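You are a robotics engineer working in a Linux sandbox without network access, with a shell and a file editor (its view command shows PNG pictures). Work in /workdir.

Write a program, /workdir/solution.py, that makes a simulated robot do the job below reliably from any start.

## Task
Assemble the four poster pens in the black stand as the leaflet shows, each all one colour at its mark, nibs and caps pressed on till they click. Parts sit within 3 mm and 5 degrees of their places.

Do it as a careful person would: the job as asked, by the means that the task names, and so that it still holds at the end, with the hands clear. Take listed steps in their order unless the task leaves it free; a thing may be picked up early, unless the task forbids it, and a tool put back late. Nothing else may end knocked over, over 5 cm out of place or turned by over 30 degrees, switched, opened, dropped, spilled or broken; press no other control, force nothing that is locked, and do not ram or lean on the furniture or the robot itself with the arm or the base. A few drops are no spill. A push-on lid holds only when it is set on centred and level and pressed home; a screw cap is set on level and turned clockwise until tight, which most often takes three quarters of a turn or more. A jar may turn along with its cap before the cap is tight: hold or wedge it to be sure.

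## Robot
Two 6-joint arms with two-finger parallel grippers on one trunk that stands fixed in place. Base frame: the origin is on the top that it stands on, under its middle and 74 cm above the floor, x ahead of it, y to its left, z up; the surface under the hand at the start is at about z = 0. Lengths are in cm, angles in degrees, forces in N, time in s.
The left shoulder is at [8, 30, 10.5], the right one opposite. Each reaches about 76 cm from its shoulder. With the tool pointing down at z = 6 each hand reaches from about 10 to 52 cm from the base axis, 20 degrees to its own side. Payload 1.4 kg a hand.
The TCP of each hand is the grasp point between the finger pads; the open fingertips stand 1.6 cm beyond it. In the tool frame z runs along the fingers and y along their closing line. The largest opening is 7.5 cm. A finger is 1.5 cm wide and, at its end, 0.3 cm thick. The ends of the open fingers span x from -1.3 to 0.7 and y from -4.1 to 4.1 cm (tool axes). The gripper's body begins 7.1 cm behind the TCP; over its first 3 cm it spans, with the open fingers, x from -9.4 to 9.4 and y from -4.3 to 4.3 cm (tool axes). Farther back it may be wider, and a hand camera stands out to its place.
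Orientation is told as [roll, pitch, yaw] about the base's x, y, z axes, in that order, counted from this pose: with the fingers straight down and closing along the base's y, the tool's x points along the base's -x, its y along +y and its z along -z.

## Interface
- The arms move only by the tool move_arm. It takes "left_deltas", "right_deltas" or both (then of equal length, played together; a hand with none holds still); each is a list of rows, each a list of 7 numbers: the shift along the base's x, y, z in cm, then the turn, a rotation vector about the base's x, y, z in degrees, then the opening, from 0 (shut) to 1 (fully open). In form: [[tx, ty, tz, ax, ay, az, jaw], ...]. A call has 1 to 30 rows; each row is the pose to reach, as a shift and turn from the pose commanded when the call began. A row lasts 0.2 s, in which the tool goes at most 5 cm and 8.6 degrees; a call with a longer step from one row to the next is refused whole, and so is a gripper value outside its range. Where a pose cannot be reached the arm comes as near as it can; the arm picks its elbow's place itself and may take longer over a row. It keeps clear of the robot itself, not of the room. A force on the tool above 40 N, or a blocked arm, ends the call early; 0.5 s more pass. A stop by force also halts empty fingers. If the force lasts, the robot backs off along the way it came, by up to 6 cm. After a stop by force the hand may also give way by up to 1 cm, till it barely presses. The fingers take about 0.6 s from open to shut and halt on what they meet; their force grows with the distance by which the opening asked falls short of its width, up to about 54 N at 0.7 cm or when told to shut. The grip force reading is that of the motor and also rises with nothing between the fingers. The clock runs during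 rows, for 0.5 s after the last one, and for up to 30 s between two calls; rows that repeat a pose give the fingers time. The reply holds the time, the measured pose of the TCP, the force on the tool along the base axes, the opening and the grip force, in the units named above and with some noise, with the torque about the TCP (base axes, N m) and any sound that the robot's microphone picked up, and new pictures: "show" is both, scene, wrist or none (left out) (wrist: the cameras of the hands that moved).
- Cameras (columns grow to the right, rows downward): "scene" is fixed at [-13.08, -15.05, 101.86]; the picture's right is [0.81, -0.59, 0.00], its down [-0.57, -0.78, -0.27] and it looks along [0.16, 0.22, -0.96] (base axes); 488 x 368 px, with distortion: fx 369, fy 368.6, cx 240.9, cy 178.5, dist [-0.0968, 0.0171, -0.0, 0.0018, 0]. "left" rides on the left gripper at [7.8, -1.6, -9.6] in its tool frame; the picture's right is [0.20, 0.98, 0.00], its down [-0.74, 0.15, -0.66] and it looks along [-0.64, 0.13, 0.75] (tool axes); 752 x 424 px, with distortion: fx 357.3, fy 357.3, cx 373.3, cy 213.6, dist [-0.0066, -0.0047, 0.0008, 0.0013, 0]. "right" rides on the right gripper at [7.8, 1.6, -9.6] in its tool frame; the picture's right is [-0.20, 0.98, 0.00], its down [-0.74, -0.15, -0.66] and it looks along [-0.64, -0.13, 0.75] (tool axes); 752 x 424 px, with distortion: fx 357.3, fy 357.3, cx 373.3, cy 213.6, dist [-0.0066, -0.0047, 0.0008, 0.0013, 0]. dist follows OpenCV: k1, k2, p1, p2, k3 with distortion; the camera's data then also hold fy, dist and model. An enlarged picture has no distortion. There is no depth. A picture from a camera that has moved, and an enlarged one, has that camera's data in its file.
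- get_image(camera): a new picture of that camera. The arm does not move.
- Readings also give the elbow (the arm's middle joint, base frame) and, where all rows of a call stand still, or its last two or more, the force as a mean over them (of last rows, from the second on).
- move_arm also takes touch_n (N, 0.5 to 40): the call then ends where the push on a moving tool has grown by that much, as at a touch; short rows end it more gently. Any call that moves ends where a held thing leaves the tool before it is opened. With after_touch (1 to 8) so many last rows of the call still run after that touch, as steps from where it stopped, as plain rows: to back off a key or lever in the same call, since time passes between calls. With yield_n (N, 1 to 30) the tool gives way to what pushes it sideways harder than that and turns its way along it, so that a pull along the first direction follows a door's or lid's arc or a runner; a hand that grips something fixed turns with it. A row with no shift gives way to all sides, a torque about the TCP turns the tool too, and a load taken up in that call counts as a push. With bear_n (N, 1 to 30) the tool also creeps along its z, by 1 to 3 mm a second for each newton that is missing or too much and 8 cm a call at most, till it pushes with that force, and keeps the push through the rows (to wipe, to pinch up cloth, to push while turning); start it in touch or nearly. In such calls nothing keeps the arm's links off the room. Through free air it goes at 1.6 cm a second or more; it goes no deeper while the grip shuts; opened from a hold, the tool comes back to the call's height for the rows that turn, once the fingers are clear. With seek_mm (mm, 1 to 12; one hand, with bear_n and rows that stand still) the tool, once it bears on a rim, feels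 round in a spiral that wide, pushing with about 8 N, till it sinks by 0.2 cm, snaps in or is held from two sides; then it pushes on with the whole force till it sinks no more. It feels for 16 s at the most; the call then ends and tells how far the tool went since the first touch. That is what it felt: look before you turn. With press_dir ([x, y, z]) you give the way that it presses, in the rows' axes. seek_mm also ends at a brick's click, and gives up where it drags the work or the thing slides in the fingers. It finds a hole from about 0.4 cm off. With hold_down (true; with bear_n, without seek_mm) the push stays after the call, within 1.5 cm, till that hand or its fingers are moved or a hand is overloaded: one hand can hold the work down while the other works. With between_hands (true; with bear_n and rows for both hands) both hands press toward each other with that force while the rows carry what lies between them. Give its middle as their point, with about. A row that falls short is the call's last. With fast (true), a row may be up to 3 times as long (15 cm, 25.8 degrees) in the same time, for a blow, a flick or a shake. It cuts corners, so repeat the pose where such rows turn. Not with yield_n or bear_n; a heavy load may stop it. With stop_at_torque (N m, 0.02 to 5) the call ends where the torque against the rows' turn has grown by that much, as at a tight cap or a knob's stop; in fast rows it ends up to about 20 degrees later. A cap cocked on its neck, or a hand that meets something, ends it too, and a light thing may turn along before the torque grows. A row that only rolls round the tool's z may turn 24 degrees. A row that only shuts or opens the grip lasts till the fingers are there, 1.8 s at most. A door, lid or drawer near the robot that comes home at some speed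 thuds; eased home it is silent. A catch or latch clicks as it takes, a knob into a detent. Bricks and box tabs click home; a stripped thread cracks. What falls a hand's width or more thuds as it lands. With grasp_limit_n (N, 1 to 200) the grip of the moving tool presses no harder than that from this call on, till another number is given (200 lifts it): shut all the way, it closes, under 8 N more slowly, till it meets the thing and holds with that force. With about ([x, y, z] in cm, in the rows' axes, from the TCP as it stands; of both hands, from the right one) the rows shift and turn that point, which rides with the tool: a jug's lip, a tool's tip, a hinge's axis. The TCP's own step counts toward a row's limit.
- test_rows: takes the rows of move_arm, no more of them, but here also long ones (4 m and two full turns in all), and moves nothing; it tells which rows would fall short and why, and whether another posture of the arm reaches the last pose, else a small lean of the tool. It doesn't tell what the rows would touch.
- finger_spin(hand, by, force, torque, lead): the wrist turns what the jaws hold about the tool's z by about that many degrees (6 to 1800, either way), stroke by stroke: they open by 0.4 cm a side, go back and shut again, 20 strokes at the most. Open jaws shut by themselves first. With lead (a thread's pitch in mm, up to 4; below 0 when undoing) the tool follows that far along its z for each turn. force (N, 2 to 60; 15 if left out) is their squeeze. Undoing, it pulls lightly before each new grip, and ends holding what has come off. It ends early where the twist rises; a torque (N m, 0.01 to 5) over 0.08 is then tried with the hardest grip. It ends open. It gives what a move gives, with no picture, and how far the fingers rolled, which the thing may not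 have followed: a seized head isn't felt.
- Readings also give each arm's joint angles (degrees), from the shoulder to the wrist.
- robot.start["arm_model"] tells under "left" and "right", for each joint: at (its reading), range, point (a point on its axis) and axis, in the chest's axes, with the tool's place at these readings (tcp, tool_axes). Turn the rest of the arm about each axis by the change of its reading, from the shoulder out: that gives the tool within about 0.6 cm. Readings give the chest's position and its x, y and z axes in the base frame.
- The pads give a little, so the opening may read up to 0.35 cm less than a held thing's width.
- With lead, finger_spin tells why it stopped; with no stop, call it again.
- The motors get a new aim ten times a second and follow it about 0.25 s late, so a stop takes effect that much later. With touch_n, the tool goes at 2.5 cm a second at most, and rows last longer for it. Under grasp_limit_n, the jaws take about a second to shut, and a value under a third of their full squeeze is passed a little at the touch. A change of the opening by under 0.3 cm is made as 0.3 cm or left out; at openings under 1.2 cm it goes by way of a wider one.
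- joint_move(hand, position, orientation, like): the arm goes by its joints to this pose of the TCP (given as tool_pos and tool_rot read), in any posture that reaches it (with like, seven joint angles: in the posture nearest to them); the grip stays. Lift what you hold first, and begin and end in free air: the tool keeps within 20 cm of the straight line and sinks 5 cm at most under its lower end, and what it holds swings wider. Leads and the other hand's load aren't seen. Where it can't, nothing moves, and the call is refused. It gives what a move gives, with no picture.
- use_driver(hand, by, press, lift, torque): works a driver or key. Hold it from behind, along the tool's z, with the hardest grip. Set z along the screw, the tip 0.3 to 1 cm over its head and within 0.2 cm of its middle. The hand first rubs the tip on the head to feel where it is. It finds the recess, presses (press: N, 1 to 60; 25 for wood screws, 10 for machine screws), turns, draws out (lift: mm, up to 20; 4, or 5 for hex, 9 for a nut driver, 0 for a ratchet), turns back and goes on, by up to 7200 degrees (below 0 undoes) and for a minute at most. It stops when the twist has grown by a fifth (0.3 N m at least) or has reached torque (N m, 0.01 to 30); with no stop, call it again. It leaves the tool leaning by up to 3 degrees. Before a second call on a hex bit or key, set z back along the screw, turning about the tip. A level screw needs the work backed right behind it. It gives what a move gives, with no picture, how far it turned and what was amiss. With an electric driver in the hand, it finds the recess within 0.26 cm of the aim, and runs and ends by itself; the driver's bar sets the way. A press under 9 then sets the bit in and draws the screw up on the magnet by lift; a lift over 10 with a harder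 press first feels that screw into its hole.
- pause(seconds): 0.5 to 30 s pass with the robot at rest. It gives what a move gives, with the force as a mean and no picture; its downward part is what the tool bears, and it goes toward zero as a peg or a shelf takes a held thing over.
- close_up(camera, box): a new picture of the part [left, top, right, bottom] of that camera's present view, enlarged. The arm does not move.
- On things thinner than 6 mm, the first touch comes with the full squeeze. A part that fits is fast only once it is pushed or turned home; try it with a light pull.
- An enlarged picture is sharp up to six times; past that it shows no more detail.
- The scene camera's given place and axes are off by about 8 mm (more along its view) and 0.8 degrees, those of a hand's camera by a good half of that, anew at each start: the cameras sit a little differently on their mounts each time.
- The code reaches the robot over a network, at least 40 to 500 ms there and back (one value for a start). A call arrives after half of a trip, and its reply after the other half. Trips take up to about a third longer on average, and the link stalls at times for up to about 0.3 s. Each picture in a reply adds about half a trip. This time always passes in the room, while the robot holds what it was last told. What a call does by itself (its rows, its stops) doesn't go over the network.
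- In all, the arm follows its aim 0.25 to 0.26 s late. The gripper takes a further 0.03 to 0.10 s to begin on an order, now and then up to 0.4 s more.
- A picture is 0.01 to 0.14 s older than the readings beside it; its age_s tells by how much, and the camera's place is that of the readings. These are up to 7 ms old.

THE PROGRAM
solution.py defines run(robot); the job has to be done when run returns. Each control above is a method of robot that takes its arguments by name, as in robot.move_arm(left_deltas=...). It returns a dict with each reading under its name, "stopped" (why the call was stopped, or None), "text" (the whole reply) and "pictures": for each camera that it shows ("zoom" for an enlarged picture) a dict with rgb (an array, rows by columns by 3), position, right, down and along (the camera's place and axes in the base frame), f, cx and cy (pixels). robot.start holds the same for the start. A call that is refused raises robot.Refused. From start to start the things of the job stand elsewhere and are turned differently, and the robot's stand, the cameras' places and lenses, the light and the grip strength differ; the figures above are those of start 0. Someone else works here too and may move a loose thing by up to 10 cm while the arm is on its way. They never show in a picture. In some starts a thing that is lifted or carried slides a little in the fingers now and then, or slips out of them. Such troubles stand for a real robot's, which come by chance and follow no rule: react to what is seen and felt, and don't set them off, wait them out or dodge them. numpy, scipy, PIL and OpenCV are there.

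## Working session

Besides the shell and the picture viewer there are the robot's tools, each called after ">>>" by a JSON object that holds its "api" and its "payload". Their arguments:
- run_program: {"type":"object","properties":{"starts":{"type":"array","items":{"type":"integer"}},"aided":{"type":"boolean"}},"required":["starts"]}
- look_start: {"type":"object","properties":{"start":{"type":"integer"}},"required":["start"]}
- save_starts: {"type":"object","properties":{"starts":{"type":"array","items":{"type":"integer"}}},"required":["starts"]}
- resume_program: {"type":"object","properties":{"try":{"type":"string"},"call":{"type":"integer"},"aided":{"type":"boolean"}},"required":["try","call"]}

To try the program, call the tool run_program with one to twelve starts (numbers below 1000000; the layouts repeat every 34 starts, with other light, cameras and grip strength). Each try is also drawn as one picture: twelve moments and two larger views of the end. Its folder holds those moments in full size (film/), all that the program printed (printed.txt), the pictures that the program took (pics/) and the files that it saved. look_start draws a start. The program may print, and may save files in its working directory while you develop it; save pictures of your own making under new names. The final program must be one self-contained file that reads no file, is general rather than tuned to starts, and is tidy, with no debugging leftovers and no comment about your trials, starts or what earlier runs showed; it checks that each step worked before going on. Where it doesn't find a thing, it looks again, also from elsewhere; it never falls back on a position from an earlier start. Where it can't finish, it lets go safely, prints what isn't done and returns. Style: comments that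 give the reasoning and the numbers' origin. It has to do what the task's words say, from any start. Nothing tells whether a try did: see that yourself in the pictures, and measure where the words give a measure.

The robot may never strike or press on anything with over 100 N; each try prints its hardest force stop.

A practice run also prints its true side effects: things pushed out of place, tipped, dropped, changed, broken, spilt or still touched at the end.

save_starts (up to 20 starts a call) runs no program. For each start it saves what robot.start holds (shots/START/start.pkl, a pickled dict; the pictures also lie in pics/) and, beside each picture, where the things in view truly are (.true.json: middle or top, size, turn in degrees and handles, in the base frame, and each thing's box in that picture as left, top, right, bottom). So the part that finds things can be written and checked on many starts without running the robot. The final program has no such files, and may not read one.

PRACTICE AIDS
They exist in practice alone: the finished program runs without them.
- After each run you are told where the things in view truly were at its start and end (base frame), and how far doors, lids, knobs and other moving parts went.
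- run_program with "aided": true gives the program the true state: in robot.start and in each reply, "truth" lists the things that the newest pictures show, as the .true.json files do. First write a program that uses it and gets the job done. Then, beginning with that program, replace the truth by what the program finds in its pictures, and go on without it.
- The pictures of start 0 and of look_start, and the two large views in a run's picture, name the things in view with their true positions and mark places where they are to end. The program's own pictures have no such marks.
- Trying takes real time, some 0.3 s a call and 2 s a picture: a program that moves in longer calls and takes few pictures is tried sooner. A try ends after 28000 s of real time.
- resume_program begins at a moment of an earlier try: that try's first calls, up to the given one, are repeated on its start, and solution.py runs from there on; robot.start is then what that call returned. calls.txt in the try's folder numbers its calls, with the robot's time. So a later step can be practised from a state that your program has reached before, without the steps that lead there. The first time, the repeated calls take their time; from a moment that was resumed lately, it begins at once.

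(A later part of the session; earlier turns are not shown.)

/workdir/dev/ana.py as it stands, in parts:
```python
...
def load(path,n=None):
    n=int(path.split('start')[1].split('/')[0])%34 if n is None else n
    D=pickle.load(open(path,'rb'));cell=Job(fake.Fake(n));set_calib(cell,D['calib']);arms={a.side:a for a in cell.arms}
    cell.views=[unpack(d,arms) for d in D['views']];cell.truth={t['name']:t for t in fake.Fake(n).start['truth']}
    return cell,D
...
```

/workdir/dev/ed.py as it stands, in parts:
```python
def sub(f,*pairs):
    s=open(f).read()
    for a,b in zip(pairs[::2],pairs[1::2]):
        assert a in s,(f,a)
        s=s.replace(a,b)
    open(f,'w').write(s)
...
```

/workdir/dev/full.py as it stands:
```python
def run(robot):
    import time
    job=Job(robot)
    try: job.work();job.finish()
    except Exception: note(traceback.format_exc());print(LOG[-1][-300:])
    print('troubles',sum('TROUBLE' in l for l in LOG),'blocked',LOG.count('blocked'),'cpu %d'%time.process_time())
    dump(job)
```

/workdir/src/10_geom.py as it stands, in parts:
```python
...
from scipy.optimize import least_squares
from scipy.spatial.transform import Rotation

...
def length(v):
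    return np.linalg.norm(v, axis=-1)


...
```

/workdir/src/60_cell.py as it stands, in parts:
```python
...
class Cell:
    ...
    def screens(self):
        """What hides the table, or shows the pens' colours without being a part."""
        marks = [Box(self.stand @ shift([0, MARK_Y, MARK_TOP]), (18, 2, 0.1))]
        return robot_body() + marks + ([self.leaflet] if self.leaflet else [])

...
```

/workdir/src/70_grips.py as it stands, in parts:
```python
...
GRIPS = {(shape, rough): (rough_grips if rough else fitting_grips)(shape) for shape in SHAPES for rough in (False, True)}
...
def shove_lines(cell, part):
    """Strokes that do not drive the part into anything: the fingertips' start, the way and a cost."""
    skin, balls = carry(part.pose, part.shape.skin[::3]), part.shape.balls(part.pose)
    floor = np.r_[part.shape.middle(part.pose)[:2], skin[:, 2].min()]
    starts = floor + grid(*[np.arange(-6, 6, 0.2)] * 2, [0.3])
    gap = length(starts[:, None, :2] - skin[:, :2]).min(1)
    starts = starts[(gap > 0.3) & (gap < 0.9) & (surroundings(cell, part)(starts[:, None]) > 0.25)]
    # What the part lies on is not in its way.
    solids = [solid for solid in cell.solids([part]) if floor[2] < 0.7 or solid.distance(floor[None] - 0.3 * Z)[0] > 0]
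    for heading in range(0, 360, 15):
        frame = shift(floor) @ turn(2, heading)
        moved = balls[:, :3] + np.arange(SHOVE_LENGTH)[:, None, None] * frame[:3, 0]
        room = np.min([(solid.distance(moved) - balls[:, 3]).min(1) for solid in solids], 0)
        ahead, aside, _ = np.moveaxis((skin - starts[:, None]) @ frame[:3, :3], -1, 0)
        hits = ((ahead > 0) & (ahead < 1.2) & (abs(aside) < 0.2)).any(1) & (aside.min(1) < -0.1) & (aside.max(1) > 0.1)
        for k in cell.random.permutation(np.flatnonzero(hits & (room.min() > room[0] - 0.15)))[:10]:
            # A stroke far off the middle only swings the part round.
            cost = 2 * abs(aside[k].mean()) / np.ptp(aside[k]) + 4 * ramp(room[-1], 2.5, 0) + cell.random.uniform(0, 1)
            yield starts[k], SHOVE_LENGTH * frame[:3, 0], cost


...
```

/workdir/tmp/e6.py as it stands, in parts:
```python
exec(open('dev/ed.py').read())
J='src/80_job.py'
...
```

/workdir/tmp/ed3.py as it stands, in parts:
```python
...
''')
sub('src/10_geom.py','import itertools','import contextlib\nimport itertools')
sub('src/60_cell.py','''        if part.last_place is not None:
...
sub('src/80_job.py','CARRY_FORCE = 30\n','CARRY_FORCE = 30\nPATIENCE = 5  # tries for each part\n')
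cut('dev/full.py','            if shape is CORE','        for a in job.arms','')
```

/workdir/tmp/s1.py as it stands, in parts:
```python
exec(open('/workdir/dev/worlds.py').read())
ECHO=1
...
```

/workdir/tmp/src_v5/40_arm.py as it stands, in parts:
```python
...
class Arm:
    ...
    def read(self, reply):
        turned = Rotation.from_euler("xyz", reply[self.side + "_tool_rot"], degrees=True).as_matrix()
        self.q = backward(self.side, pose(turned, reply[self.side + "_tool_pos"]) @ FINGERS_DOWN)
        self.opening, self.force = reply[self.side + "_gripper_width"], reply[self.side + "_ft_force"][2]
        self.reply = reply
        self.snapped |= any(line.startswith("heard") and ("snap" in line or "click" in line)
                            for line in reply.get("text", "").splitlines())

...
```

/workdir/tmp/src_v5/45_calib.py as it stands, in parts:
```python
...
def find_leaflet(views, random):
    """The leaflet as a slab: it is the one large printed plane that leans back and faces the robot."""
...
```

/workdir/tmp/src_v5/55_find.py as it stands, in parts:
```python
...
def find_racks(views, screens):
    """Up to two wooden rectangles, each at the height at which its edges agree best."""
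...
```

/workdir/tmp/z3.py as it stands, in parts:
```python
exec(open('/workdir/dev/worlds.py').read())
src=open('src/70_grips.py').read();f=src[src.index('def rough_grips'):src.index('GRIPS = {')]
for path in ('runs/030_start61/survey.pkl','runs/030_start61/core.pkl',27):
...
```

>>> {"api": "run_program", "payload": {"starts": [142,163,36,38,41,42,44,46,47,49,50,51]}}

```text
start 142: the program ran to its end; ended at 1669 s after 816 calls; force stops 0; side effects: none; picture: runs/034_start142/film.png
truly, at the start (base frame, cm): iron pen stand middle [21.2, 10.5, 1.9], turned -51.0 degrees; red pen barrel middle [22.4, 33.4, 5.2], turned -86.0 degrees; red ink core middle [16.9, 38.0, 4.6], turned -86.0 degrees; yellow pen barrel middle [21.7, 43.3, 5.2], turned -86.0 degrees; yellow ink core middle [17.6, 28.0, 4.6], turned -86.0 degrees; green pen barrel middle [22.8, 28.4, 5.2], turned -86.0 degrees; green ink core middle [16.6, 43.0, 4.6], turned -86.0 degrees; blue pen barrel middle [22.1, 38.4, 5.2], turned -86.0 degrees; blue ink core middle [17.3, 33.0, 4.6], turned -86.0 degrees; red pen nib middle [16.4, -19.0, 2.7], turned -90.0 degrees; red pen cap middle [32.5, -4.1, 1.0], turned -178.0 degrees; yellow pen nib middle [16.4, -9.0, 2.7], turned -90.0 degrees; yellow pen cap middle [23.4, -14.7, 2.4], turned 102.0 degrees; green pen nib middle [12.8, -1.4, 0.7], turned 132.0 degrees; green pen cap middle [25.8, -22.7, 1.0], turned -86.0 degrees; blue pen nib middle [16.4, -14.0, 2.7], turned -90.0 degrees
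truly, at the end (base frame, cm): iron pen stand middle [21.2, 10.5, 1.9], turned -51.0 degrees; green pen barrel middle [23.1, 8.7, 5.6], turned -139.0 degrees; blue pen barrel middle [26.2, 4.9, 5.6], turned -126.0 degrees; yellow pen cap middle [19.9, 12.7, 12.5], turned -135.0 degrees; green pen nib middle [23.1, 8.7, 11.5], turned -142.0 degrees; green pen cap middle [23.1, 8.7, 12.5], turned 116.0 degrees; blue pen nib middle [26.2, 4.9, 11.5], turned -22.0 degrees; blue pen cap middle [26.2, 4.9, 12.5], turned -143.0 degrees; barrel rack middle [19.7, 35.7, 1.2], turned -86.0 degrees; teal t-shirt middle [43.3, -48.0, 3.0], its own corners (two of the hem, then the upper outer ends) [[35.6, -45.9, 0.2], [42.2, -50.9, 0.5], [42.1, -56.6, 0.1], [37.8, -39.1, 0.1]], the middle of its top edge [53.2, -50.5, 0.9], 18% lying open
All four pens are assembled.
troubles 1 blocked 1 cpu 272

start 163: the program ran to its end; ended at 1948 s after 1006 calls; force stops 0; side effects: none; picture: runs/034_start163/film.png
truly, at the start (base frame, cm): iron pen stand middle [22.8, 32.6, 1.9], turned -63.0 degrees; red pen barrel middle [22.5, 53.4, 5.2], turned -91.0 degrees; red ink core middle [17.3, 58.4, 4.6], turned -91.0 degrees; yellow pen barrel middle [22.6, 63.4, 5.2], turned -91.0 degrees; yellow ink core middle [17.2, 48.4, 4.6], turned -91.0 degrees; green ink core middle [17.4, 63.4, 4.6], turned -91.0 degrees; blue pen barrel middle [22.5, 58.4, 5.2], turned -91.0 degrees; blue ink core middle [17.3, 53.4, 4.6], turned -91.0 degrees; yellow pen cap middle [20.0, 5.5, 2.4], turned -167.0 degrees; green pen cap middle [21.6, 1.0, 3.4], turned -90.0 degrees; blue pen nib middle [11.9, 2.2, 0.7], turned -147.0 degrees; teal t-shirt middle [43.3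, -28.0, 3.0], its own corners (two of the hem, then the upper outer ends) [[35.6, -25.9, 0.2], [42.2, -30.9, 0.5], [42.1, -36.6, 0.1], [37.8, -19.1, 0.1]], the middle of its top edge [53.2, -30.5, 0.9], 18% lying open; barrel rack middle [19.9, 55.9, 1.2], turned -91.0 degrees; panel rack middle [32.5, 55.5, -15.6], turned -90.0 degrees; pen set leaflet middle [42.7, 38.6, 13.3], turned -91.0 degrees; aluminium riser middle [19.0, 47.3, -27.3], turned -90.0 degrees
truly, at the end (base frame, cm): iron pen stand middle [22.8, 32.6, 1.9], turned -63.0 degrees; red pen barrel middle [19.8, 39.4, 5.6], turned -40.0 degrees; yellow pen barrel middle [22.1, 35.0, 5.6], turned -78.0 degrees; green pen barrel middle [24.3, 30.6, 5.6], turned -76.0 degrees; blue pen barrel middle [26.5, 26.1, 5.6], turned -121.0 degrees; red pen nib middle [19.8, 39.4, 11.5], turned -91.0 degrees; red pen cap middle [19.8, 39.4, 12.5], turned -34.0 degrees; yellow pen nib middle [22.1, 35.0, 11.5], turned -159.0 degrees; yellow pen cap middle [22.1, 35.0, 12.5], turned -179.0 degrees; green pen nib middle [24.3, 30.6, 11.5], turned -119.0 degrees; green pen cap middle [24.3, 30.6, 12.5], turned -78.0 degrees; blue pen cap middle [26.5, 26.1, 12.5], turned -125.0 degrees; barrel rack middle [19.9, 55.9, 1.2], turned -91.0 degrees; pen set leaflet middle [42.7, 38.6, 13.3], turned -91.0 degrees
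All four pens are assembled.
troubles 2 blocked 12 cpu 337

start 36: the program ran to its end; ended at 2549 s after 1100 calls; force stops 0; side effects: none; picture: runs/034_start36/film.png
truly, at the start (base frame, cm): iron pen stand middle [14.3, 14.6, 1.9], turned -174.0 degrees; red pen barrel middle [21.6, 43.0, 5.2], turned -90.0 degrees; red ink core middle [16.4, 48.0, 4.6], turned -90.0 degrees; yellow pen barrel middle [21.6, 53.0, 5.2], turned -90.0 degrees; yellow ink core middle [16.4, 38.0, 4.6], turned -90.0 degrees; green pen barrel middle [21.6, 38.0, 5.2], turned -90.0 degrees; green ink core middle [16.4, 53.0, 4.6], turned -90.0 degrees; blue pen barrel middle [21.6, 48.0, 5.2], turned -90.0 degrees; blue ink core middle [16.4, 43.0, 4.6], turned -90.0 degrees; red pen nib middle [16.7, -9.1, 2.7], turned -90.0 degrees; yellow pen nib middle [16.7, 0.9, 2.7], turned -90.0 degrees; yellow pen cap middle [21.9, -4.2, 3.4], turned -90.0 degrees; green pen nib middle [11.8, 4.4, 0.7], turned 165.0 degrees; green pen cap middle [24.1, -14.1, 1.0], turned -107.0 degrees; blue pen nib middle [16.7, -4.1, 2.7], turned -90.0 degrees; blue pen cap middle [27.1, -0.7, 1.0], turned 3.0 degrees
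truly, at the end (base frame, cm): iron pen stand middle [14.3, 14.6, 1.9], turned -174.0 degrees; red pen barrel middle [21.8, 15.0, 5.6], turned -129.0 degrees; yellow pen barrel middle [16.8, 14.5, 5.6], turned -147.0 degrees; green pen barrel middle [11.9, 14.0, 5.6], turned -148.0 degrees; blue pen barrel middle [6.9, 13.4, 5.6], turned -174.0 degrees; red pen nib middle [21.8, 15.0, 11.5], turned -135.0 degrees; red pen cap middle [21.8, 15.0, 12.5], turned -42.0 degrees; yellow pen cap middle [16.8, 14.5, 12.5], turned 14.0 degrees; green pen cap middle [11.9, 14.0, 12.5], turned -132.0 degrees; blue pen cap middle [6.9, 13.4, 12.5], turned 67.0 degrees; barrel rack middle [19.0, 45.5, 1.2], turned -90.0 degrees
All four pens are assembled.
troubles 3 blocked 26 cpu 290

start 38: the program ran to its end; ended at 1984 s after 910 calls; force stops 0; side effects: none; picture: runs/034_start38/film.png
truly, at the start (base frame, cm): iron pen stand middle [24.0, 11.9, 1.9], turned 79.0 degrees; red pen barrel middle [21.6, 33.0, 5.2], turned -90.0 degrees; red ink core middle [16.4, 38.0, 4.6], turned -90.0 degrees; yellow pen barrel middle [21.6, 43.0, 5.2], turned -90.0 degrees; green pen barrel middle [21.6, 28.0, 5.2], turned -90.0 degrees; green ink core middle [16.4, 43.0, 4.6], turned -90.0 degrees; blue pen barrel middle [21.6, 38.0, 5.2], turned -90.0 degrees; blue ink core middle [16.4, 33.0, 4.6], turned -90.0 degrees; red pen nib middle [16.4, -19.0, 2.7], turned -90.0 degrees; red pen cap middle [21.6, -4.0, 3.4], turned -90.0 degrees; yellow pen nib middle [16.4, -9.0, 2.7], turned -90.0 degrees; yellow pen cap middle [21.6, -14.0, 3.4], turned -90.0 degrees; green pen nib middle [16.4, -4.0, 2.7], turned -90.0 degrees; green pen cap middle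 [23.6, -23.2, 1.0], turned -96.0 degrees; blue pen nib middle [12.3, -14.4, 0.7], turned 90.0 degrees; blue pen cap middle [21.6, -9.0, 3.4], turned -90.0 degrees
truly, at the end (base frame, cm): iron pen stand middle [24.0, 11.9, 1.9], turned 79.0 degrees; red pen barrel middle [22.1, 4.7, 5.6], turned 173.0 degrees; yellow pen barrel middle [23.1, 9.6, 5.6], turned -155.0 degrees; green pen barrel middle [24.1, 14.4, 5.6], turned -134.0 degrees; blue pen barrel middle [25.0, 19.4, 5.6], turned -164.0 degrees; red pen nib middle [22.1, 4.7, 11.5], turned -12.0 degrees; red pen cap middle [22.1, 4.7, 12.5], turned -145.0 degrees; yellow pen nib middle [23.1, 9.6, 11.5], turned -136.0 degrees; yellow pen cap middle [23.1, 9.6, 12.5], turned 6.0 degrees; green pen nib middle [24.1, 14.4, 11.5], turned -149.0 degrees; green pen cap middle [24.1, 14.4, 12.5], turned -164.0 degrees; blue pen nib middle [25.0, 19.4, 11.5], turned 164.0 degrees; blue pen cap middle [25.0, 19.4, 12.5], turned -114.0 degrees; barrel rack middle [19.0, 35.5, 1.2], turned -90.0 degrees
All four pens are assembled.
troubles 4 blocked 3 cpu 275

start 41: the program ran to its end; ended at 1579 s after 776 calls; force stops 0; side effects: none; picture: runs/034_start41/film.png
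truly, at the start (base frame, cm): iron pen stand middle [17.3, 12.3, 1.9], turned 25.0 degrees; red pen barrel middle [22.1, 33.8, 5.2], turned -84.0 degrees; red ink core middle [16.4, 38.2, 4.6], turned -84.0 degrees; yellow pen barrel middle [21.1, 43.7, 5.2], turned -84.0 degrees; yellow ink core middle [17.4, 28.3, 4.6], turned -84.0 degrees; green pen barrel middle [22.6, 28.8, 5.2], turned -84.0 degrees; green ink core middle [15.9, 43.2, 4.6], turned -84.0 degrees; blue pen barrel middle [21.6, 38.7, 5.2], turned -84.0 degrees; blue ink core middle [16.9, 33.2, 4.6], turned -84.0 degrees; red pen nib middle [16.4, -19.0, 2.7], turned -90.0 degrees; red pen cap middle [19.9, 4.9, 1.0], turned -94.0 degrees; yellow pen nib middle [16.4, -9.0, 2.7], turned -90.0 degrees; yellow pen cap middle [21.6, -14.0, 3.4], turned -90.0 degrees; green pen nib middle [11.5, 0.5, 0.7], turned 153.0 degrees; green pen cap middle [21.6, -19.0, 3.4], turned -90.0 degrees; blue pen nib middle [16.4, -14.0, 2.7], turned -90.0 degrees
truly, at the end (base frame, cm): iron pen stand middle [17.3, 12.3, 1.9], turned 25.0 degrees; red pen barrel middle [10.4, 9.4, 5.6], turned 168.0 degrees; yellow pen barrel middle [14.9, 11.6, 5.6], turned -150.0 degrees; blue pen barrel middle [23.9, 15.9, 5.6], turned -141.0 degrees; red pen cap middle [10.4, 9.4, 12.5], turned -64.0 degrees; yellow pen cap middle [14.9, 11.6, 12.5], turned -10.0 degrees; green pen cap middle [19.4, 13.7, 12.5], turned -55.0 degrees; blue pen nib middle [23.9, 15.9, 11.5], turned -22.0 degrees; blue pen cap middle [23.9, 15.9, 12.5], turned 92.0 degrees; barrel rack middle [19.2, 36.0, 1.2], turned -84.0 degrees
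All four pens are assembled.
troubles 0 blocked 0 cpu 239

start 42: the program did not end by itself; ended at 165 s after 63 calls; force stops 0; side effects: none; picture: runs/034_start42/film.png
truly, at the start (base frame, cm): iron pen stand middle [21.4, 13.2, 1.9], turned -43.0 degrees; red pen barrel middle [22.1, 33.4, 5.2], turned -87.0 degrees; red ink core middle [16.6, 38.1, 4.6], turned -87.0 degrees; yellow pen barrel middle [21.5, 43.4, 5.2], turned -87.0 degrees; yellow ink core middle [17.2, 28.1, 4.6], turned -87.0 degrees; green pen barrel middle [22.4, 28.4, 5.2], turned -87.0 degrees; green ink core middle [16.3, 43.1, 4.6], turned -87.0 degrees; blue pen barrel middle [21.8, 38.4, 5.2], turned -87.0 degrees; blue ink core middle [16.9, 33.1, 4.6], turned -87.0 degrees; red pen nib middle [13.8, -22.6, 0.7], turned 16.0 degrees; yellow pen nib middle [13.1, -8.6, 0.7], turned 139.0 degrees; yellow pen cap middle [21.6, -14.0, 3.4], turned -90.0 degrees; green pen nib middle [13.3, -2.5, 0.7], turned -69.0 degrees; green pen cap middle [20.6, -24.6, 1.0], turned -123.0 degrees; blue pen nib middle [16.4, -14.0, 2.7], turned -90.0 degrees; blue pen cap middle [21.6, -9.0, 3.4], turned -90.0 degrees
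truly, at the end (base frame, cm): iron pen stand middle [21.4, 13.2, 1.9], turned -43.0 degrees; red pen barrel middle [22.1, 33.4, 5.2], turned -87.0 degrees; red ink core middle [16.6, 38.1, 4.6], turned -87.0 degrees; yellow pen barrel middle [21.5, 43.4, 5.2], turned -87.0 degrees; yellow ink core middle [17.2, 28.1, 4.6], turned -87.0 degrees; green pen barrel middle [22.4, 28.4, 5.2], turned -87.0 degrees; green ink core middle [16.3, 43.1, 4.6], turned -87.0 degrees; blue pen barrel middle [21.8, 38.4, 5.2], turned -87.0 degrees; blue ink core middle [16.9, 33.1, 4.6], turned -87.0 degrees; red pen nib middle [13.8, -22.6, 0.7], turned 16.0 degrees; red pen cap middle [20.3, 3.3, 1.0], turned -64.0 degrees; yellow pen nib middle [13.1, -8.6, 0.7], turned 139.0 degrees; yellow pen cap middle [21.6, -14.0, 3.4], turned -90.0 degrees; green pen nib middle [13.3, -2.5, 0.7], turned -69.0 degrees; green pen cap middle [20.6, -24.6, 1.0], turned -123.0 degrees; blue pen nib middle [16.4, -14.0, 2.7], turned -90.0 degrees

start 44: the program ran to its end; ended at 1893 s after 806 calls; force stops 0; side effects: none; picture: runs/034_start44/film.png
truly, at the start (base frame, cm): iron pen stand middle [20.0, 9.0, 1.9], turned 22.0 degrees; red pen barrel middle [21.6, 33.0, 5.2], turned -90.0 degrees; red ink core middle [16.4, 38.0, 4.6], turned -90.0 degrees; yellow pen barrel middle [21.6, 43.0, 5.2], turned -90.0 degrees; yellow ink core middle [16.4, 28.0, 4.6], turned -90.0 degrees; green pen barrel middle [21.6, 28.0, 5.2], turned -90.0 degrees; green ink core middle [16.4, 43.0, 4.6], turned -90.0 degrees; blue pen barrel middle [21.6, 38.0, 5.2], turned -90.0 degrees; blue ink core middle [16.4, 33.0, 4.6], turned -90.0 degrees; red pen nib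 middle [16.4, -19.0, 2.7], turned -90.0 degrees; yellow pen nib middle [16.4, -9.0, 2.7], turned -90.0 degrees; yellow pen cap middle [21.6, -14.0, 3.4], turned -90.0 degrees; green pen nib middle [16.4, -4.0, 2.7], turned -90.0 degrees; green pen cap middle [28.5, -20.2, 1.0], turned 161.0 degrees; blue pen cap middle [21.6, -9.0, 3.4], turned -90.0 degrees; barrel rack middle [19.0, 35.5, 1.2], turned -90.0 degrees
truly, at the end (base frame, cm): iron pen stand middle [20.0, 9.0, 1.9], turned 22.0 degrees; red pen barrel middle [12.9, 6.6, 5.6], turned 174.0 degrees; yellow pen barrel middle [17.5, 8.5, 5.6], turned -146.0 degrees; green pen barrel middle [22.2, 10.3, 5.6], turned -169.0 degrees; blue pen barrel middle [26.8, 12.2, 5.6], turned -144.0 degrees; red pen cap middle [12.9, 6.6, 12.5], turned -86.0 degrees; yellow pen nib middle [17.5, 8.5, 11.5], turned -142.0 degrees; yellow pen cap middle [17.5, 8.5, 12.5], turned -29.0 degrees; green pen nib middle [22.2, 10.3, 11.5], turned -135.0 degrees; green pen cap middle [22.2, 10.3, 12.5], turned 86.0 degrees; blue pen nib middle [26.8, 12.2, 11.5], turned -78.0 degrees; blue pen cap middle [26.8, 12.2, 12.5], turned -129.0 degrees; barrel rack middle [19.0, 35.5, 1.2], turned -90.0 degrees
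All four pens are assembled.
troubles 0 blocked 0 cpu 260

start 46: the program ran to its end; ended at 1849 s after 828 calls; force stops 0; side effects: none; picture: runs/034_start46/film.png
truly, at the start (base frame, cm): iron pen stand middle [15.8, 9.7, 1.9], turned 16.0 degrees; red pen barrel middle [21.6, 33.0, 5.2], turned -90.0 degrees; red ink core middle [16.4, 38.0, 4.6], turned -90.0 degrees; yellow pen barrel middle [21.6, 43.0, 5.2], turned -90.0 degrees; yellow ink core middle [16.4, 28.0, 4.6], turned -90.0 degrees; green pen barrel middle [21.6, 28.0, 5.2], turned -90.0 degrees; green ink core middle [16.4, 43.0, 4.6], turned -90.0 degrees; blue pen barrel middle [21.6, 38.0, 5.2], turned -90.0 degrees; blue ink core middle [16.4, 33.0, 4.6], turned -90.0 degrees; yellow pen nib middle [10.6, -7.6, 0.7], turned 161.0 degrees; yellow pen cap middle [21.6, -14.0, 3.4], turned -90.0 degrees; green pen cap middle [21.6, -19.0, 3.4], turned -90.0 degrees; blue pen nib middle [12.8, -13.1, 1.2], turned -171.0 degrees; blue pen cap middle [26.2, -10.1, 1.0], turned 15.0 degrees; barrel rack middle [19.0, 35.5, 1.2], turned -90.0 degrees; teal t-shirt middle [43.3, -48.0, 3.0], its own corners (two of the hem, then the upper outer ends) [[35.6, -45.9, 0.2], [42.2, -50.9, 0.5], [42.1, -56.6, 0.1], [37.8, -39.1, 0.1]], the middle of its top edge [53.2, -50.5, 0.9], 18% lying open
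truly, at the end (base frame, cm): iron pen stand middle [15.8, 9.7, 1.9], turned 16.0 degrees; red pen barrel middle [8.5, 8.0, 5.6], turned 152.0 degrees; yellow pen barrel middle [13.3, 9.4, 5.6], turned -158.0 degrees; green pen barrel middle [18.0, 10.8, 5.6], turned -176.0 degrees; blue pen barrel middle [22.9, 12.2, 5.6], turned 179.0 degrees; red pen cap middle [8.5, 8.0, 12.5], turned -122.0 degrees; yellow pen cap middle [13.3, 9.4, 12.5], turned -30.0 degrees; green pen cap middle [18.0, 10.8, 12.5], turned -44.0 degrees; blue pen nib middle [22.9, 12.2, 11.5], turned -91.0 degrees; blue pen cap middle [22.9, 12.2, 12.5], turned 136.0 degrees; barrel rack middle [19.0, 35.5, 1.2], turned -90.0 degrees
All four pens are assembled.
troubles 0 blocked 0 cpu 249

start 47: the program ran to its end; ended at 1587 s after 849 calls; force stops 0; side effects: none; picture: runs/034_start47/film.png
truly, at the start (base frame, cm): iron pen stand middle [16.9, 13.1, 1.9], turned 35.0 degrees; red pen barrel middle [21.7, 33.3, 5.2], turned -91.0 degrees; red ink core middle [16.6, 38.4, 4.6], turned -91.0 degrees; yellow pen barrel middle [21.9, 43.3, 5.2], turned -91.0 degrees; yellow ink core middle [16.4, 28.4, 4.6], turned -91.0 degrees; green pen barrel middle [21.6, 28.3, 5.2], turned -91.0 degrees; green ink core middle [16.7, 43.4, 4.6], turned -91.0 degrees; blue pen barrel middle [21.8, 38.3, 5.2], turned -91.0 degrees; blue ink core middle [16.5, 33.4, 4.6], turned -91.0 degrees; red pen cap middle [25.1, -4.8, 1.0], turned 3.0 degrees; yellow pen nib middle [16.4, -9.0, 2.7], turned -90.0 degrees; yellow pen cap middle [21.6, -14.0, 3.4], turned -90.0 degrees; green pen nib middle [12.4, -4.4, 0.7], turned -154.0 degrees; green pen cap middle [21.6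, -19.0, 3.4], turned -90.0 degrees; blue pen nib middle [16.4, -14.0, 2.7], turned -90.0 degrees; blue pen cap middle [21.6, -9.0, 3.4], turned -90.0 degrees
truly, at the end (base frame, cm): iron pen stand middle [16.9, 13.1, 1.9], turned 35.0 degrees; red pen barrel middle [10.5, 9.2, 5.6], turned 164.0 degrees; yellow pen barrel middle [14.6, 12.0, 5.6], turned -166.0 degrees; green pen barrel middle [18.7, 14.8, 5.6], turned -159.0 degrees; blue pen barrel middle [22.9, 17.7, 5.6], turned -127.0 degrees; red pen nib middle [10.5, 9.2, 11.5], turned -56.0 degrees; red pen cap middle [10.5, 9.2, 12.5], turned 154.0 degrees; yellow pen nib middle [14.6, 12.0, 11.5], turned -146.0 degrees; yellow pen cap middle [14.6, 12.0, 12.5], turned -22.0 degrees; green pen nib middle [18.7, 14.8, 11.5], turned -71.0 degrees; green pen cap middle [18.7, 14.8, 12.5], turned -48.0 degrees; blue pen nib middle [22.9, 17.7, 11.5], turned -7.0 degrees; blue pen cap middle [22.9, 17.7, 12.5], turned -147.0 degrees; barrel rack middle [19.1, 35.8, 1.2], turned -91.0 degrees
All four pens are assembled.
troubles 0 blocked 2 cpu 340

start 49: the program did not end by itself; ended at 1345 s after 612 calls; force stops 0; side effects: none; picture: runs/034_start49/film.png
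truly, at the start (base frame, cm): iron pen stand middle [17.1, 17.4, 1.9], turned -167.0 degrees; red pen barrel middle [21.7, 33.2, 5.2], turned -88.0 degrees; red ink core middle [16.3, 38.0, 4.6], turned -88.0 degrees; yellow pen barrel middle [21.3, 43.2, 5.2], turned -88.0 degrees; green pen barrel middle [21.9, 28.2, 5.2], turned -88.0 degrees; green ink core middle [16.1, 43.0, 4.6], turned -88.0 degrees; blue pen barrel middle [21.5, 38.2, 5.2], turned -88.0 degrees; blue ink core middle [16.5, 33.0, 4.6], turned -88.0 degrees; red pen cap middle [23.0, 1.8, 1.0], turned 52.0 degrees; yellow pen nib middle [11.1, -7.6, 0.7], turned -154.0 degrees; yellow pen cap middle [21.6, -14.0, 3.4], turned -90.0 degrees; green pen nib middle [16.4, -4.0, 2.7], turned -90.0 degrees; green pen cap middle [25.4, -21.4, 1.0], turned -10.0 degrees; blue pen cap middle [27.0, -13.0, 1.0], turned 141.0 degrees; barrel rack middle [19.0, 35.6, 1.2], turned -88.0 degrees; teal t-shirt middle [43.3, -48.0, 3.0], its own corners (two of the hem, then the upper outer ends) [[35.6, -45.9, 0.2], [42.2, -50.9, 0.5], [42.1, -56.6, 0.1], [37.8, -39.1, 0.1]], the middle of its top edge [53.2, -50.5, 0.9], 18% lying open
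truly, at the end (base frame, cm): iron pen stand middle [17.1, 17.4, 1.9], turned -167.0 degrees; red pen barrel middle [24.5, 18.7, 5.6], turned -146.0 degrees; yellow pen barrel middle [19.6, 17.6, 5.6], turned -123.0 degrees; green pen barrel middle [14.8, 16.4, 5.6], turned -150.0 degrees; blue pen barrel middle [9.9, 15.3, 5.6], turned -147.0 degrees; red pen nib middle [24.5, 18.7, 11.5], turned -103.0 degrees; red pen cap middle [23.0, 1.8, 1.0], turned 52.0 degrees; yellow pen nib middle [19.6, 17.6, 11.5], turned -112.0 degrees; yellow pen cap middle [21.6, -14.0, 3.4], turned -90.0 degrees; green pen nib middle [14.8, 16.4, 11.5], turned -138.0 degrees; green pen cap middle [25.4, -21.4, 1.0], turned -10.0 degrees; blue pen nib middle [12.3, -14.9, 0.7], turned -61.0 degrees; blue pen cap middle [27.0, -13.0, 1.0], turned 141.0 degrees; barrel rack middle [19.0, 35.6, 1.2], turned -88.0 degrees; pen set leaflet middle [42.6, 5.5, 13.3], turned -92.0 degrees; nib rack middle [19.0, -11.5, 1.0], turned -90.0 degrees

start 50: the program ran to its end; ended at 2028 s after 950 calls; force stops 0; side effects: none; picture: runs/034_start50/film.png
truly, at the start (base frame, cm): iron pen stand middle [23.5, 21.8, 1.9], turned -64.0 degrees; red pen barrel middle [21.6, 43.0, 5.2], turned -90.0 degrees; red ink core middle [16.4, 48.0, 4.6], turned -90.0 degrees; yellow pen barrel middle [21.6, 53.0, 5.2], turned -90.0 degrees; yellow ink core middle [16.4, 38.0, 4.6], turned -90.0 degrees; green pen barrel middle [21.6, 38.0, 5.2], turned -90.0 degrees; green ink core middle [16.4, 53.0, 4.6], turned -90.0 degrees; blue pen barrel middle [21.6, 48.0, 5.2], turned -90.0 degrees; blue ink core middle [16.4, 43.0, 4.6], turned -90.0 degrees; red pen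 nib middle [17.5, -8.4, 2.7], turned -90.0 degrees; red pen cap middle [24.4, 7.5, 2.4], turned -124.0 degrees; yellow pen nib middle [17.5, 1.6, 2.7], turned -90.0 degrees; yellow pen cap middle [33.9, -10.5, 1.0], turned 132.0 degrees; green pen nib middle [17.5, 6.6, 2.7], turned -90.0 degrees; green pen cap middle [25.8, -18.2, 1.0], turned -90.0 degrees; blue pen nib middle [13.2, -4.0, 0.7], turned 136.0 degrees
truly, at the end (base frame, cm): iron pen stand middle [23.5, 21.8, 1.9], turned -64.0 degrees; red pen barrel middle [20.6, 28.6, 5.6], turned -79.0 degrees; yellow pen barrel middle [22.7, 24.2, 5.6], turned -133.0 degrees; green pen barrel middle [25.0, 19.7, 5.6], turned -123.0 degrees; blue pen barrel middle [27.1, 15.2, 5.6], turned -134.0 degrees; red pen cap middle [20.6, 28.6, 12.5], turned 148.0 degrees; yellow pen cap middle [22.7, 24.2, 12.5], turned -115.0 degrees; green pen nib middle [25.0, 19.7, 11.5], turned -138.0 degrees; green pen cap middle [25.0, 19.7, 12.5], turned 52.0 degrees; blue pen nib middle [27.1, 15.2, 11.5], turned 86.0 degrees; blue pen cap middle [27.1, 15.2, 12.5], turned -125.0 degrees; barrel rack middle [19.0, 45.5, 1.2], turned -90.0 degrees
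All four pens are assembled.
troubles 1 blocked 17 cpu 298

start 51: the program ran to its end; ended at 1736 s after 801 calls; force stops 0; side effects: none; picture: runs/034_start51/film.png
truly, at the start (base frame, cm): iron pen stand middle [15.5, 12.7, 1.9], turned -150.0 degrees; red pen barrel middle [21.6, 33.0, 5.2], turned -90.0 degrees; red ink core middle [16.4, 38.0, 4.6], turned -90.0 degrees; yellow pen barrel middle [21.6, 43.0, 5.2], turned -90.0 degrees; yellow ink core middle [16.4, 28.0, 4.6], turned -90.0 degrees; green pen barrel middle [21.6, 28.0, 5.2], turned -90.0 degrees; green ink core middle [16.4, 43.0, 4.6], turned -90.0 degrees; blue pen barrel middle [21.6, 38.0, 5.2], turned -90.0 degrees; blue ink core middle [16.4, 33.0, 4.6], turned -90.0 degrees; yellow pen cap middle [21.6, -14.0, 3.4], turned -90.0 degrees; green pen cap middle [21.6, -19.0, 3.4], turned -90.0 degrees; blue pen nib middle [16.4, -14.0, 2.7], turned -90.0 degrees; blue pen cap middle [21.6, -9.0, 3.4], turned -90.0 degrees; barrel rack middle [19.0, 35.5, 1.2], turned -90.0 degrees; teal t-shirt middle [43.3, -48.0, 3.0], its own corners (two of the hem, then the upper outer ends) [[35.6, -45.9, 0.2], [42.2, -50.9, 0.5], [42.1, -56.6, 0.1], [37.8, -39.1, 0.1]], the middle of its top edge [53.2, -50.5, 0.9], 18% lying open; pen set leaflet middle [42.3, 6.0, 13.3], turned -102.0 degrees
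truly, at the end (base frame, cm): iron pen stand middle [15.5, 12.7, 1.9], turned -150.0 degrees; red pen barrel middle [22.2, 16.0, 5.6], turned -145.0 degrees; yellow pen barrel middle [17.9, 13.5, 5.6], turned -135.0 degrees; green pen barrel middle [13.6, 11.0, 5.6], turned -164.0 degrees; blue pen barrel middle [9.2, 8.5, 5.6], turned 162.0 degrees; red pen nib middle [22.2, 16.1, 11.5], turned -62.0 degrees; red pen cap middle [22.2, 16.1, 12.5], turned -105.0 degrees; yellow pen nib middle [17.9, 13.5, 11.5], turned -123.0 degrees; yellow pen cap middle [17.9, 13.5, 12.5], turned -153.0 degrees; green pen nib middle [13.6, 11.0, 11.5], turned -153.0 degrees; green pen cap middle [13.6, 11.0, 12.5], turned 56.0 degrees; blue pen nib middle [9.2, 8.5, 11.5], turned -62.0 degrees; blue pen cap middle [9.2, 8.5, 12.5], turned 12.0 degrees; barrel rack middle [19.0, 35.5, 1.2], turned -90.0 degrees
All four pens are assembled.
troubles 0 blocked 3 cpu 275
```

```bash
cd /workdir; for s in 42 49; do ls -la runs/034_start$s | head -20; cat runs/034_start$s/printed.txt | tail -5; tail -6 runs/034_start$s/calls.txt; done; free -m; df -h /workdir /tmp | tail -2; ls -ld --time-style=full-iso runs/034_*; dmesg 2>/dev/null | tail -5; cat /sys/fs/cgroup/memory.events /sys/fs/cgroup/memory.max /sys/fs/cgroup/memory.peak 2>/dev/null
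```

```text
total 1336
drwxr-xr-x   4 agent agent    4096 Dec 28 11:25 .
drwxr-xr-x 102 agent agent    4096 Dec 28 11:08 ..
-rw-r--r--   1 agent agent    1223 Jan  1  1970 calls.txt
drwxr-xr-x   2 agent agent    4096 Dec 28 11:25 film
-rw-r--r--   1 agent agent 1197208 Jan  1  1970 film.png
drwxr-xr-x   2 agent agent    4096 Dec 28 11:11 pics
-rw-r--r--   1 agent agent       0 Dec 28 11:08 printed.txt
-rw-r--r--   1 agent agent  145860 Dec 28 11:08 solution.py
58 151.2 s move_arm
59 155.2 s move_arm
60 155.3 s get_image
61 162.4 s move_arm
62 165.3 s move_arm
63 165.4 s get_image
total 1376
drwxr-xr-x   4 agent agent    4096 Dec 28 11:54 .
drwxr-xr-x 102 agent agent    4096 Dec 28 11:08 ..
-rw-r--r--   1 agent agent    4811 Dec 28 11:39 barrel.pkl
-rw-r--r--   1 agent agent   12966 Jan  1  1970 calls.txt
-rw-r--r--   1 agent agent    4819 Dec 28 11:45 core.pkl
drwxr-xr-x   2 agent agent    4096 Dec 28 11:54 film
-rw-r--r--   1 agent agent 1191955 Jan  1  1970 film.png
drwxr-xr-x   2 agent agent   12288 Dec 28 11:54 pics
-rw-r--r--   1 agent agent       0 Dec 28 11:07 printed.txt
-rw-r--r--   1 agent agent  145860 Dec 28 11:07 solution.py
-rw-r--r--   1 agent agent    4801 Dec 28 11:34 survey.pkl
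607 1340.3 s move_arm
608 1341.3 s move_arm
609 1342.7 s move_arm
610 1344.6 s move_arm
611 1344.9 s get_image
612 1345.3 s close_up
               total        used        free      shared  buff/cache   available
Mem:            3987         391        3345          13         489        3595
Swap:              0           0           0
/dev/vda        252G  9.3G   72G  12% /
/dev/vda        252G  9.3G   72G  12% /
drwxr-xr-x 4 agent agent 4096 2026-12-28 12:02:03.769201221 +0000 runs/034_start142
drwxr-xr-x 4 agent agent 4096 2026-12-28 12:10:15.853179122 +0000 runs/034_start163
drwxr-xr-x 4 agent agent 4096 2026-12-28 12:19:45.065153559 +0000 runs/034_start36
drwxr-xr-x 4 agent agent 4096 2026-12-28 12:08:16.629184476 +0000 runs/034_start38
drwxr-xr-x 4 agent agent 4096 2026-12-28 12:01:14.285203443 +0000 runs/034_start41
drwxr-xr-x 4 agent agent 4096 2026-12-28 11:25:20.473300168 +0000 runs/034_start42
drwxr-xr-x 4 agent agent 4096 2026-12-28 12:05:24.061192226 +0000 runs/034_start44
drwxr-xr-x 4 agent agent 4096 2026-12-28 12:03:59.461196025 +0000 runs/034_start46
drwxr-xr-x 4 agent agent 4096 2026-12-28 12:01:20.365203170 +0000 runs/034_start47
drwxr-xr-x 4 agent agent 4096 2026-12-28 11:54:58.649220313 +0000 runs/034_start49
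drwxr-xr-x 4 agent agent 4096 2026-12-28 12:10:28.053178574 +0000 runs/034_start50
drwxr-xr-x 4 agent agent 4096 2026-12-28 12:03:48.469196519 +0000 runs/034_start51
```

```bash
cd /workdir && sed -n 53,92p src/30_view.py; grep -n "cached\|lru_cache" src/*.py; sed -n 1,60p src/35_colour.py
```

```text
class View(Lens):
    """A hand camera's picture with the arm's readings, placed by the arm's calibration."""

    def __init__(self, picture, arm):
        super().__init__(picture)
        self.arm, self.q, self.opening = arm, arm.q.copy(), arm.opening
        self.rgb, self.white = picture["rgb"], arm.white
        self.zoom = self.f[0] / arm.lens.f[0]
        self.place()

    def place(self):
        frames = self.arm.true_links(self.q)
        self.tool, self.upper_arm = frames[6], Rod(*carry(frames[1], [0 * Z, UPPER_ARM * Z]), 3.9)
        self.camera = self.tool @ self.arm.mount

    @property
    @functools.lru_cache(CACHED_VIEWS)
    def smooth(self):
        return cv2.GaussianBlur(self.rgb.astype(np.float32), (0, 0), 0.8)

    @property
    @functools.lru_cache(CACHED_VIEWS)
    def light(self):
        """The picture in linear light, where blur spreads an edge evenly to both sides."""
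        return cv2.GaussianBlur(np.float32(np.arange(256) ** GAMMA)[self.rgb], (0, 0), 0.8)

    def eye_in(self, at):
        return carry(inverse(at), self.camera[None, :3, 3])[0]

    def project(self, points):
        into = inverse(self.camera)
        return self.pixels(points @ into[:3, :3].T + into[:3, 3])

    def sees(self, points, solids=(), margin=0.12):
        """Which points are in the picture and hidden neither by the arm nor by these solids."""
        into = inverse(self.tool)
        seen = self.inside(self.project(points))
        seen &= ~behind_hand(points @ into[:3, :3].T + into[:3, 3], self.arm.mount[:3, 3], self.opening, margin)
        return seen & ~in_shadow(points, self.camera[:3, 3], [self.upper_arm, *solids], margin)

src/30_view.py:69:    @functools.lru_cache(CACHED_VIEWS)
src/30_view.py:74:    @functools.lru_cache(CACHED_VIEWS)
src/35_colour.py:46:@functools.lru_cache(CACHED_VIEWS)

# Hue (degrees), its tolerance and the least saturation of the four colours once the light's cast is
# taken out. Yellow needs the most saturation, to tell it from the wooden racks (hue 30, 0.2 to 0.5).
HUES = np.float32([0, 50, 130, 220])
HUE_TOLERANCE = np.float32([17, 14, 28, 24])
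LEAST_SATURATION = np.float32([0.42, 0.52, 0.33, 0.33])
CLIPPED, BLEACHED = 247, 222  # some cameras' brightest values are as low as 230
GLARE = np.float32(0.45)
TINTS = unit(np.array([[2.0, -1, -1], [1, 1, -2], [-1, 2, -1], [-1, 0, 1]]))  # the colours' directions from grey


def ramp(value, low, high):
    return np.clip((value - low) / (high - low), 0, 1)


def white_of(rgb):
    """The light's colour: the table and the leaflet are grey and fill most of any picture."""
    pixels = rgb[::6, ::6].reshape(-1, 3).astype(float)
    top, low = pixels.max(1), pixels.min(1)
    grey = (top > 70) & (top < 245) & (low > 0.62 * top)
    return np.median(pixels[grey] / top[grey, None], 0) if grey.sum() > 300 else None


def hsv_of(rgb, white):
    """Hue, saturation and value without the light's cast. Channels that sunlight has clipped are put
    back as in grey, or in a hue of 40 degrees, between those of wood and yellow."""
    clipped = np.moveaxis(rgb > CLIPPED, -1, 0)
    red, green, blue = np.moveaxis(np.asarray(rgb, np.float32) / np.float32(white) / 255, -1, 0)
    blue = np.maximum(blue, clipped[2] * np.minimum(red, green))
    green = np.maximum(green, clipped[1] * clipped[0] * blue)
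    red = np.maximum(red, clipped[0] * (green + np.float32(0.48) * (green - blue)))
    return cv2.cvtColor(np.stack([red, green, blue], -1).reshape(1, -1, 3), cv2.COLOR_RGB2HSV).reshape(rgb.shape)


def colour_shares(rgb, white):
    """How well each pixel matches each of the four colours (last axis, 0 to 1)."""
    hsv = hsv_of(rgb, white)
    off_hue = abs((hsv[..., :1] - HUES + 180) % 360 - 180) / HUE_TOLERANCE
    shares = (ramp(off_hue, 1.25, 0.75) * ramp(hsv[..., 1:2] - LEAST_SATURATION, -0.08, 0.08)
              * ramp(hsv[..., 2:] * hsv[..., 1:2], 0.035, 0.08)).astype(np.float32)
    # In the sun yellow bleaches to white, so glare may or may not be yellow.
    shares[..., 1] = np.maximum(shares[..., 1], GLARE * (rgb[..., :2].min(-1) > BLEACHED))
    return shares


@functools.lru_cache(CACHED_VIEWS)
def shares_of(view):
    return colour_shares(view.smooth, view.white)


def brighter_outside(inner, outer):
    return ramp(outer.sum(-1) / (inner.sum(-1) + 1), 1.0, 1.25)


def finger_outline(view, _at=None):
    """The fingers' outer edges and tips, in the tool frame."""
    z = np.r_[np.linspace(1.4, 0, 12), np.linspace(-0.25, -4.8, 22)]
    points, tangents, outward = [], [], []
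    for s in (-1, 1):
        edge, next_edge = (np.c_[np.full(len(z), FINGER_FRONT), s * (view.opening / 2 + finger_at(at)[1]), at]
```

```bash
cd /workdir && grep -n "CACHED_VIEWS =" src/*.py; python3 - <<'E'
import re
s=open('tmp/m1.py').read()
s=s.replace("def peak(t): print(t,tracemalloc.get_traced_memory()[1]>>20);tracemalloc.reset_peak();rss('  ')","def peak(t): print(t,[m>>20 for m in tracemalloc.get_traced_memory()]);tracemalloc.reset_peak()")
s=s.replace("exec(open('/workdir/dev/worlds.py').read())","tracemalloc.start();exec(open('/workdir/dev/worlds.py').read());print(tracemalloc.get_traced_memory()[1]>>20);tracemalloc.stop()")
open('tmp/m1.py','w').write(s+"print({(k[0].name,k[1]):len(v[0]) for k,v in GRIPS.items()},len(cell.views))")
E
python3 tmp/m1.py
```

```text
src/30_view.py:7:CACHED_VIEWS = 12
imports 89 MB peak; now 89
128
module 264 MB peak; now 113
loaded 264 MB peak; now 178
stand [8, 31]
leaflet [8, 40]
racks [146, 195]
plan blue nib [148, 162]
rough [148, 173]
shove [148, 277]
plan red cap [148, 178]
rough [148, 168]
shove [148, 203]
plan green cap [148, 178]
rough [148, 168]
shove [148, 203]
{('barrel', False): 961, ('barrel', True): 684, ('core', False): 1102, ('core', True): 684, ('nib', False): 630, ('nib', True): 1094, ('cap', False): 1305, ('cap', True): 878} 0
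```

```bash
cd /workdir && python3 - <<'E'
exec(open('dev/ed.py').read())
sub('src/70_grips.py','''    gap = length(starts[:, None, :2] - skin[:, :2]).min(1)
''','''    gap = KDTree(skin[:, :2]).query(starts[:, :2])[0]
''')
sub('src/10_geom.py','from scipy.spatial.transform','from scipy.spatial import KDTree\nfrom scipy.spatial.transform')
sub('dev/full.py',"'cpu %d'%time.process_time())","'cpu %d'%time.process_time(),'MB',__import__('resource').getrusage(0).ru_maxrss>>10)")
E
cat > tmp/m2.py <<'E'
exec(open('/workdir/dev/worlds.py').read())
cell,D=load('/workdir/runs/034_start44/state.pkl')
t=time.process_time();find_racks(cell.views,cell.screens());print(time.process_time()-t)
t=time.process_time();find_leaflet(cell.views,cell.random);print(time.process_time()-t)
E
python3 tmp/m2.py; sed -i 's/^CACHED_VIEWS = 12/CACHED_VIEWS = 5/' src/30_view.py; python3 tmp/m2.py; sed -n 5,8p src/30_view.py; dev/tr.sh runs/034_start{142,163,36,38,47,50,51} | cut -c1-170
```

```text
10.856545274
5.583080803000001
15.951385375000001
5.442080463

GAMMA = 1.8
CACHED_VIEWS = 5
COLOURS = ("red", "yellow", "green", "blue")
== runs/034_start142
450:plan green nib  right lean 85 open 1.46 cost 11.31 12.78
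455:NO WAY right [87.27 31.01 83.56 71.17 -7.84 -7.32] [ 91.76  -2.45 141.   -51.53 -55.1   -7.39]
459:TROUBLE the right arm found no free way 
544:plan red cap  right lean 79 open 3.25 cost 2.50 4.85
545:put down red cap [ 21.5  -32.6    0.98] [0. 1. 0.] 6.44 0.6
== runs/034_start163
203:plan blue barrel  left lean 13 open 3.10 cost 1.35 1.79 [ 1.02 -0.    8.4 ] BLOCKED3
415:plan yellow nib rough left lean 100 open 2.96 cost 6.20 6.20
420:TROUBLE the fingers missed the yellow nib 
438:plan green nib  left lean -59 open 2.66 cost 5.63 10.47
439:put down green nib [21.02 55.2   3.47] [-0.86  0.49 -0.16] 7.68 0.6
446:plan green nib  left lean 67 open 2.66 cost 4.56 6.49 [1.91 0.   2.09] BLOCKED3
557:plan blue nib  left lean 61 open 2.66 cost 4.43 5.37
558:put down blue nib [21.29 56.21  3.47] [-0.99  0.   -0.16] 7.64 0.6
607:plan shove yellow nib left 4.44
611:TROUBLE the yellow nib is not where it was 
644:plan yellow nib  left lean -47 open 2.66 cost 4.79 11.39
645:put down yellow nib [21.29 56.21  3.47] [-0.99  0.   -0.16] 9.25 0.6
830:plan yellow cap  left lean 43 open 3.25 cost 2.31 6.40
831:put down yellow cap [21.27 56.21  3.38] [-1.  0.  0.] 8.35 0.6
== runs/034_start36
483:plan green nib  right lean 79 open 2.66 cost 3.99 5.21
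484:put down green nib [ 18.5  -22.4    1.06] [ 0.    0.99 -0.16] 7.33 0.6
578:plan red cap  left lean 61 open 3.25 cost 2.05 3.01
579:put down red cap [20.01 44.12  3.38] [-0.5   0.87  0.  ] 4.69 0.6
586:plan red cap  left lean 55 open 3.25 cost 2.55 3.31 [1.87 0.   2.4 ] BLOCKED3
586:plan red cap  left lean 55 open 3.25 cost 2.55 3.31
683:TROUBLE the red cap does not go in 
775:TROUBLE the red cap does not go in 
777:plan red cap  left lean 25 open 3.25 cost 0.54 0.85
778:put down red cap [19.01 45.85  2.41] [0. 0. 1.] 2.21 0.6
882:plan red cap  None None
883:TROUBLE the red cap needs another grip 
897:plan red cap  left lean 61 open 3.25 cost 2.60 3.75
898:put down red cap [19.01 43.85  3.38] [0. 1. 0.] 5.81 1.1
== runs/034_start38
469:plan blue nib  left lean -65 open 2.66 cost 5.83 7.37
470:put down blue nib [12.99 12.76  1.06] [ 0.49  0.86 -0.16] 9.81 0.6
640:plan green cap  left lean -59 open 3.25 cost 4.60 5.60
649:TROUBLE the place for the green cap is not where it was 
651:TROUBLE the stand is nowhere to be seen 
652:plan green cap  left lean -59 open 3.25 cost 2.99 3.93
653:put down green cap [30.73 48.51  0.98] [-0.87 -0.5   0.  ] 5.97 0.6
655:TROUBLE the stand is nowhere to be seen 
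656:stand moved
664:plan green cap  left lean -59 open 3.25 cost 3.02 4.12
670:STOP [] stopped in row 3 (left hand): the held thing left the tool; the commanded pose is now the measured one [ 41.03 -15.62 
671:TROUBLE the left arm was stopped 
672:lost green cap
== runs/034_start47
394:plan red nib  right lean 79 open 2.66 cost 3.99 4.86
395:put down red nib [ 22.51 -28.62   1.06] [-0.49 -0.86 -0.16] 6.26 0.6
464:plan green nib  left lean 73 open 2.66 cost 5.09 8.38
465:put down green nib [23.49  7.38  1.06] [ 0.49 -0.86 -0.16] 8.88 0.6
660:plan red cap  left lean 55 open 3.25 cost 2.76 3.70
661:put down red cap [18.18 34.14  3.38] [0.5  0.87 0.  ] 5.48 0.6
== runs/034_start50
298:plan blue barrel  left lean 13 open 3.10 cost 0.95 0.99 [ 1.02 -0.    8.4 ] BLOCKED3
298:plan blue barrel  left lean 13 open 3.10 cost 0.95 0.99
380:TROUBLE the blue barrel does not go in 
723:plan red cap  left lean 19 open 3.25 cost 0.33 1.66
724:put down red cap [19.23 45.54  2.41] [0. 0. 1.] 3.29 0.6
== runs/034_start51
483:plan red nib  right lean 85 open 2.66 cost 5.83 7.68
484:put down red nib [ 20.49 -28.9    1.06] [ 0.49 -0.86 -0.16] 7.34 0.6
```

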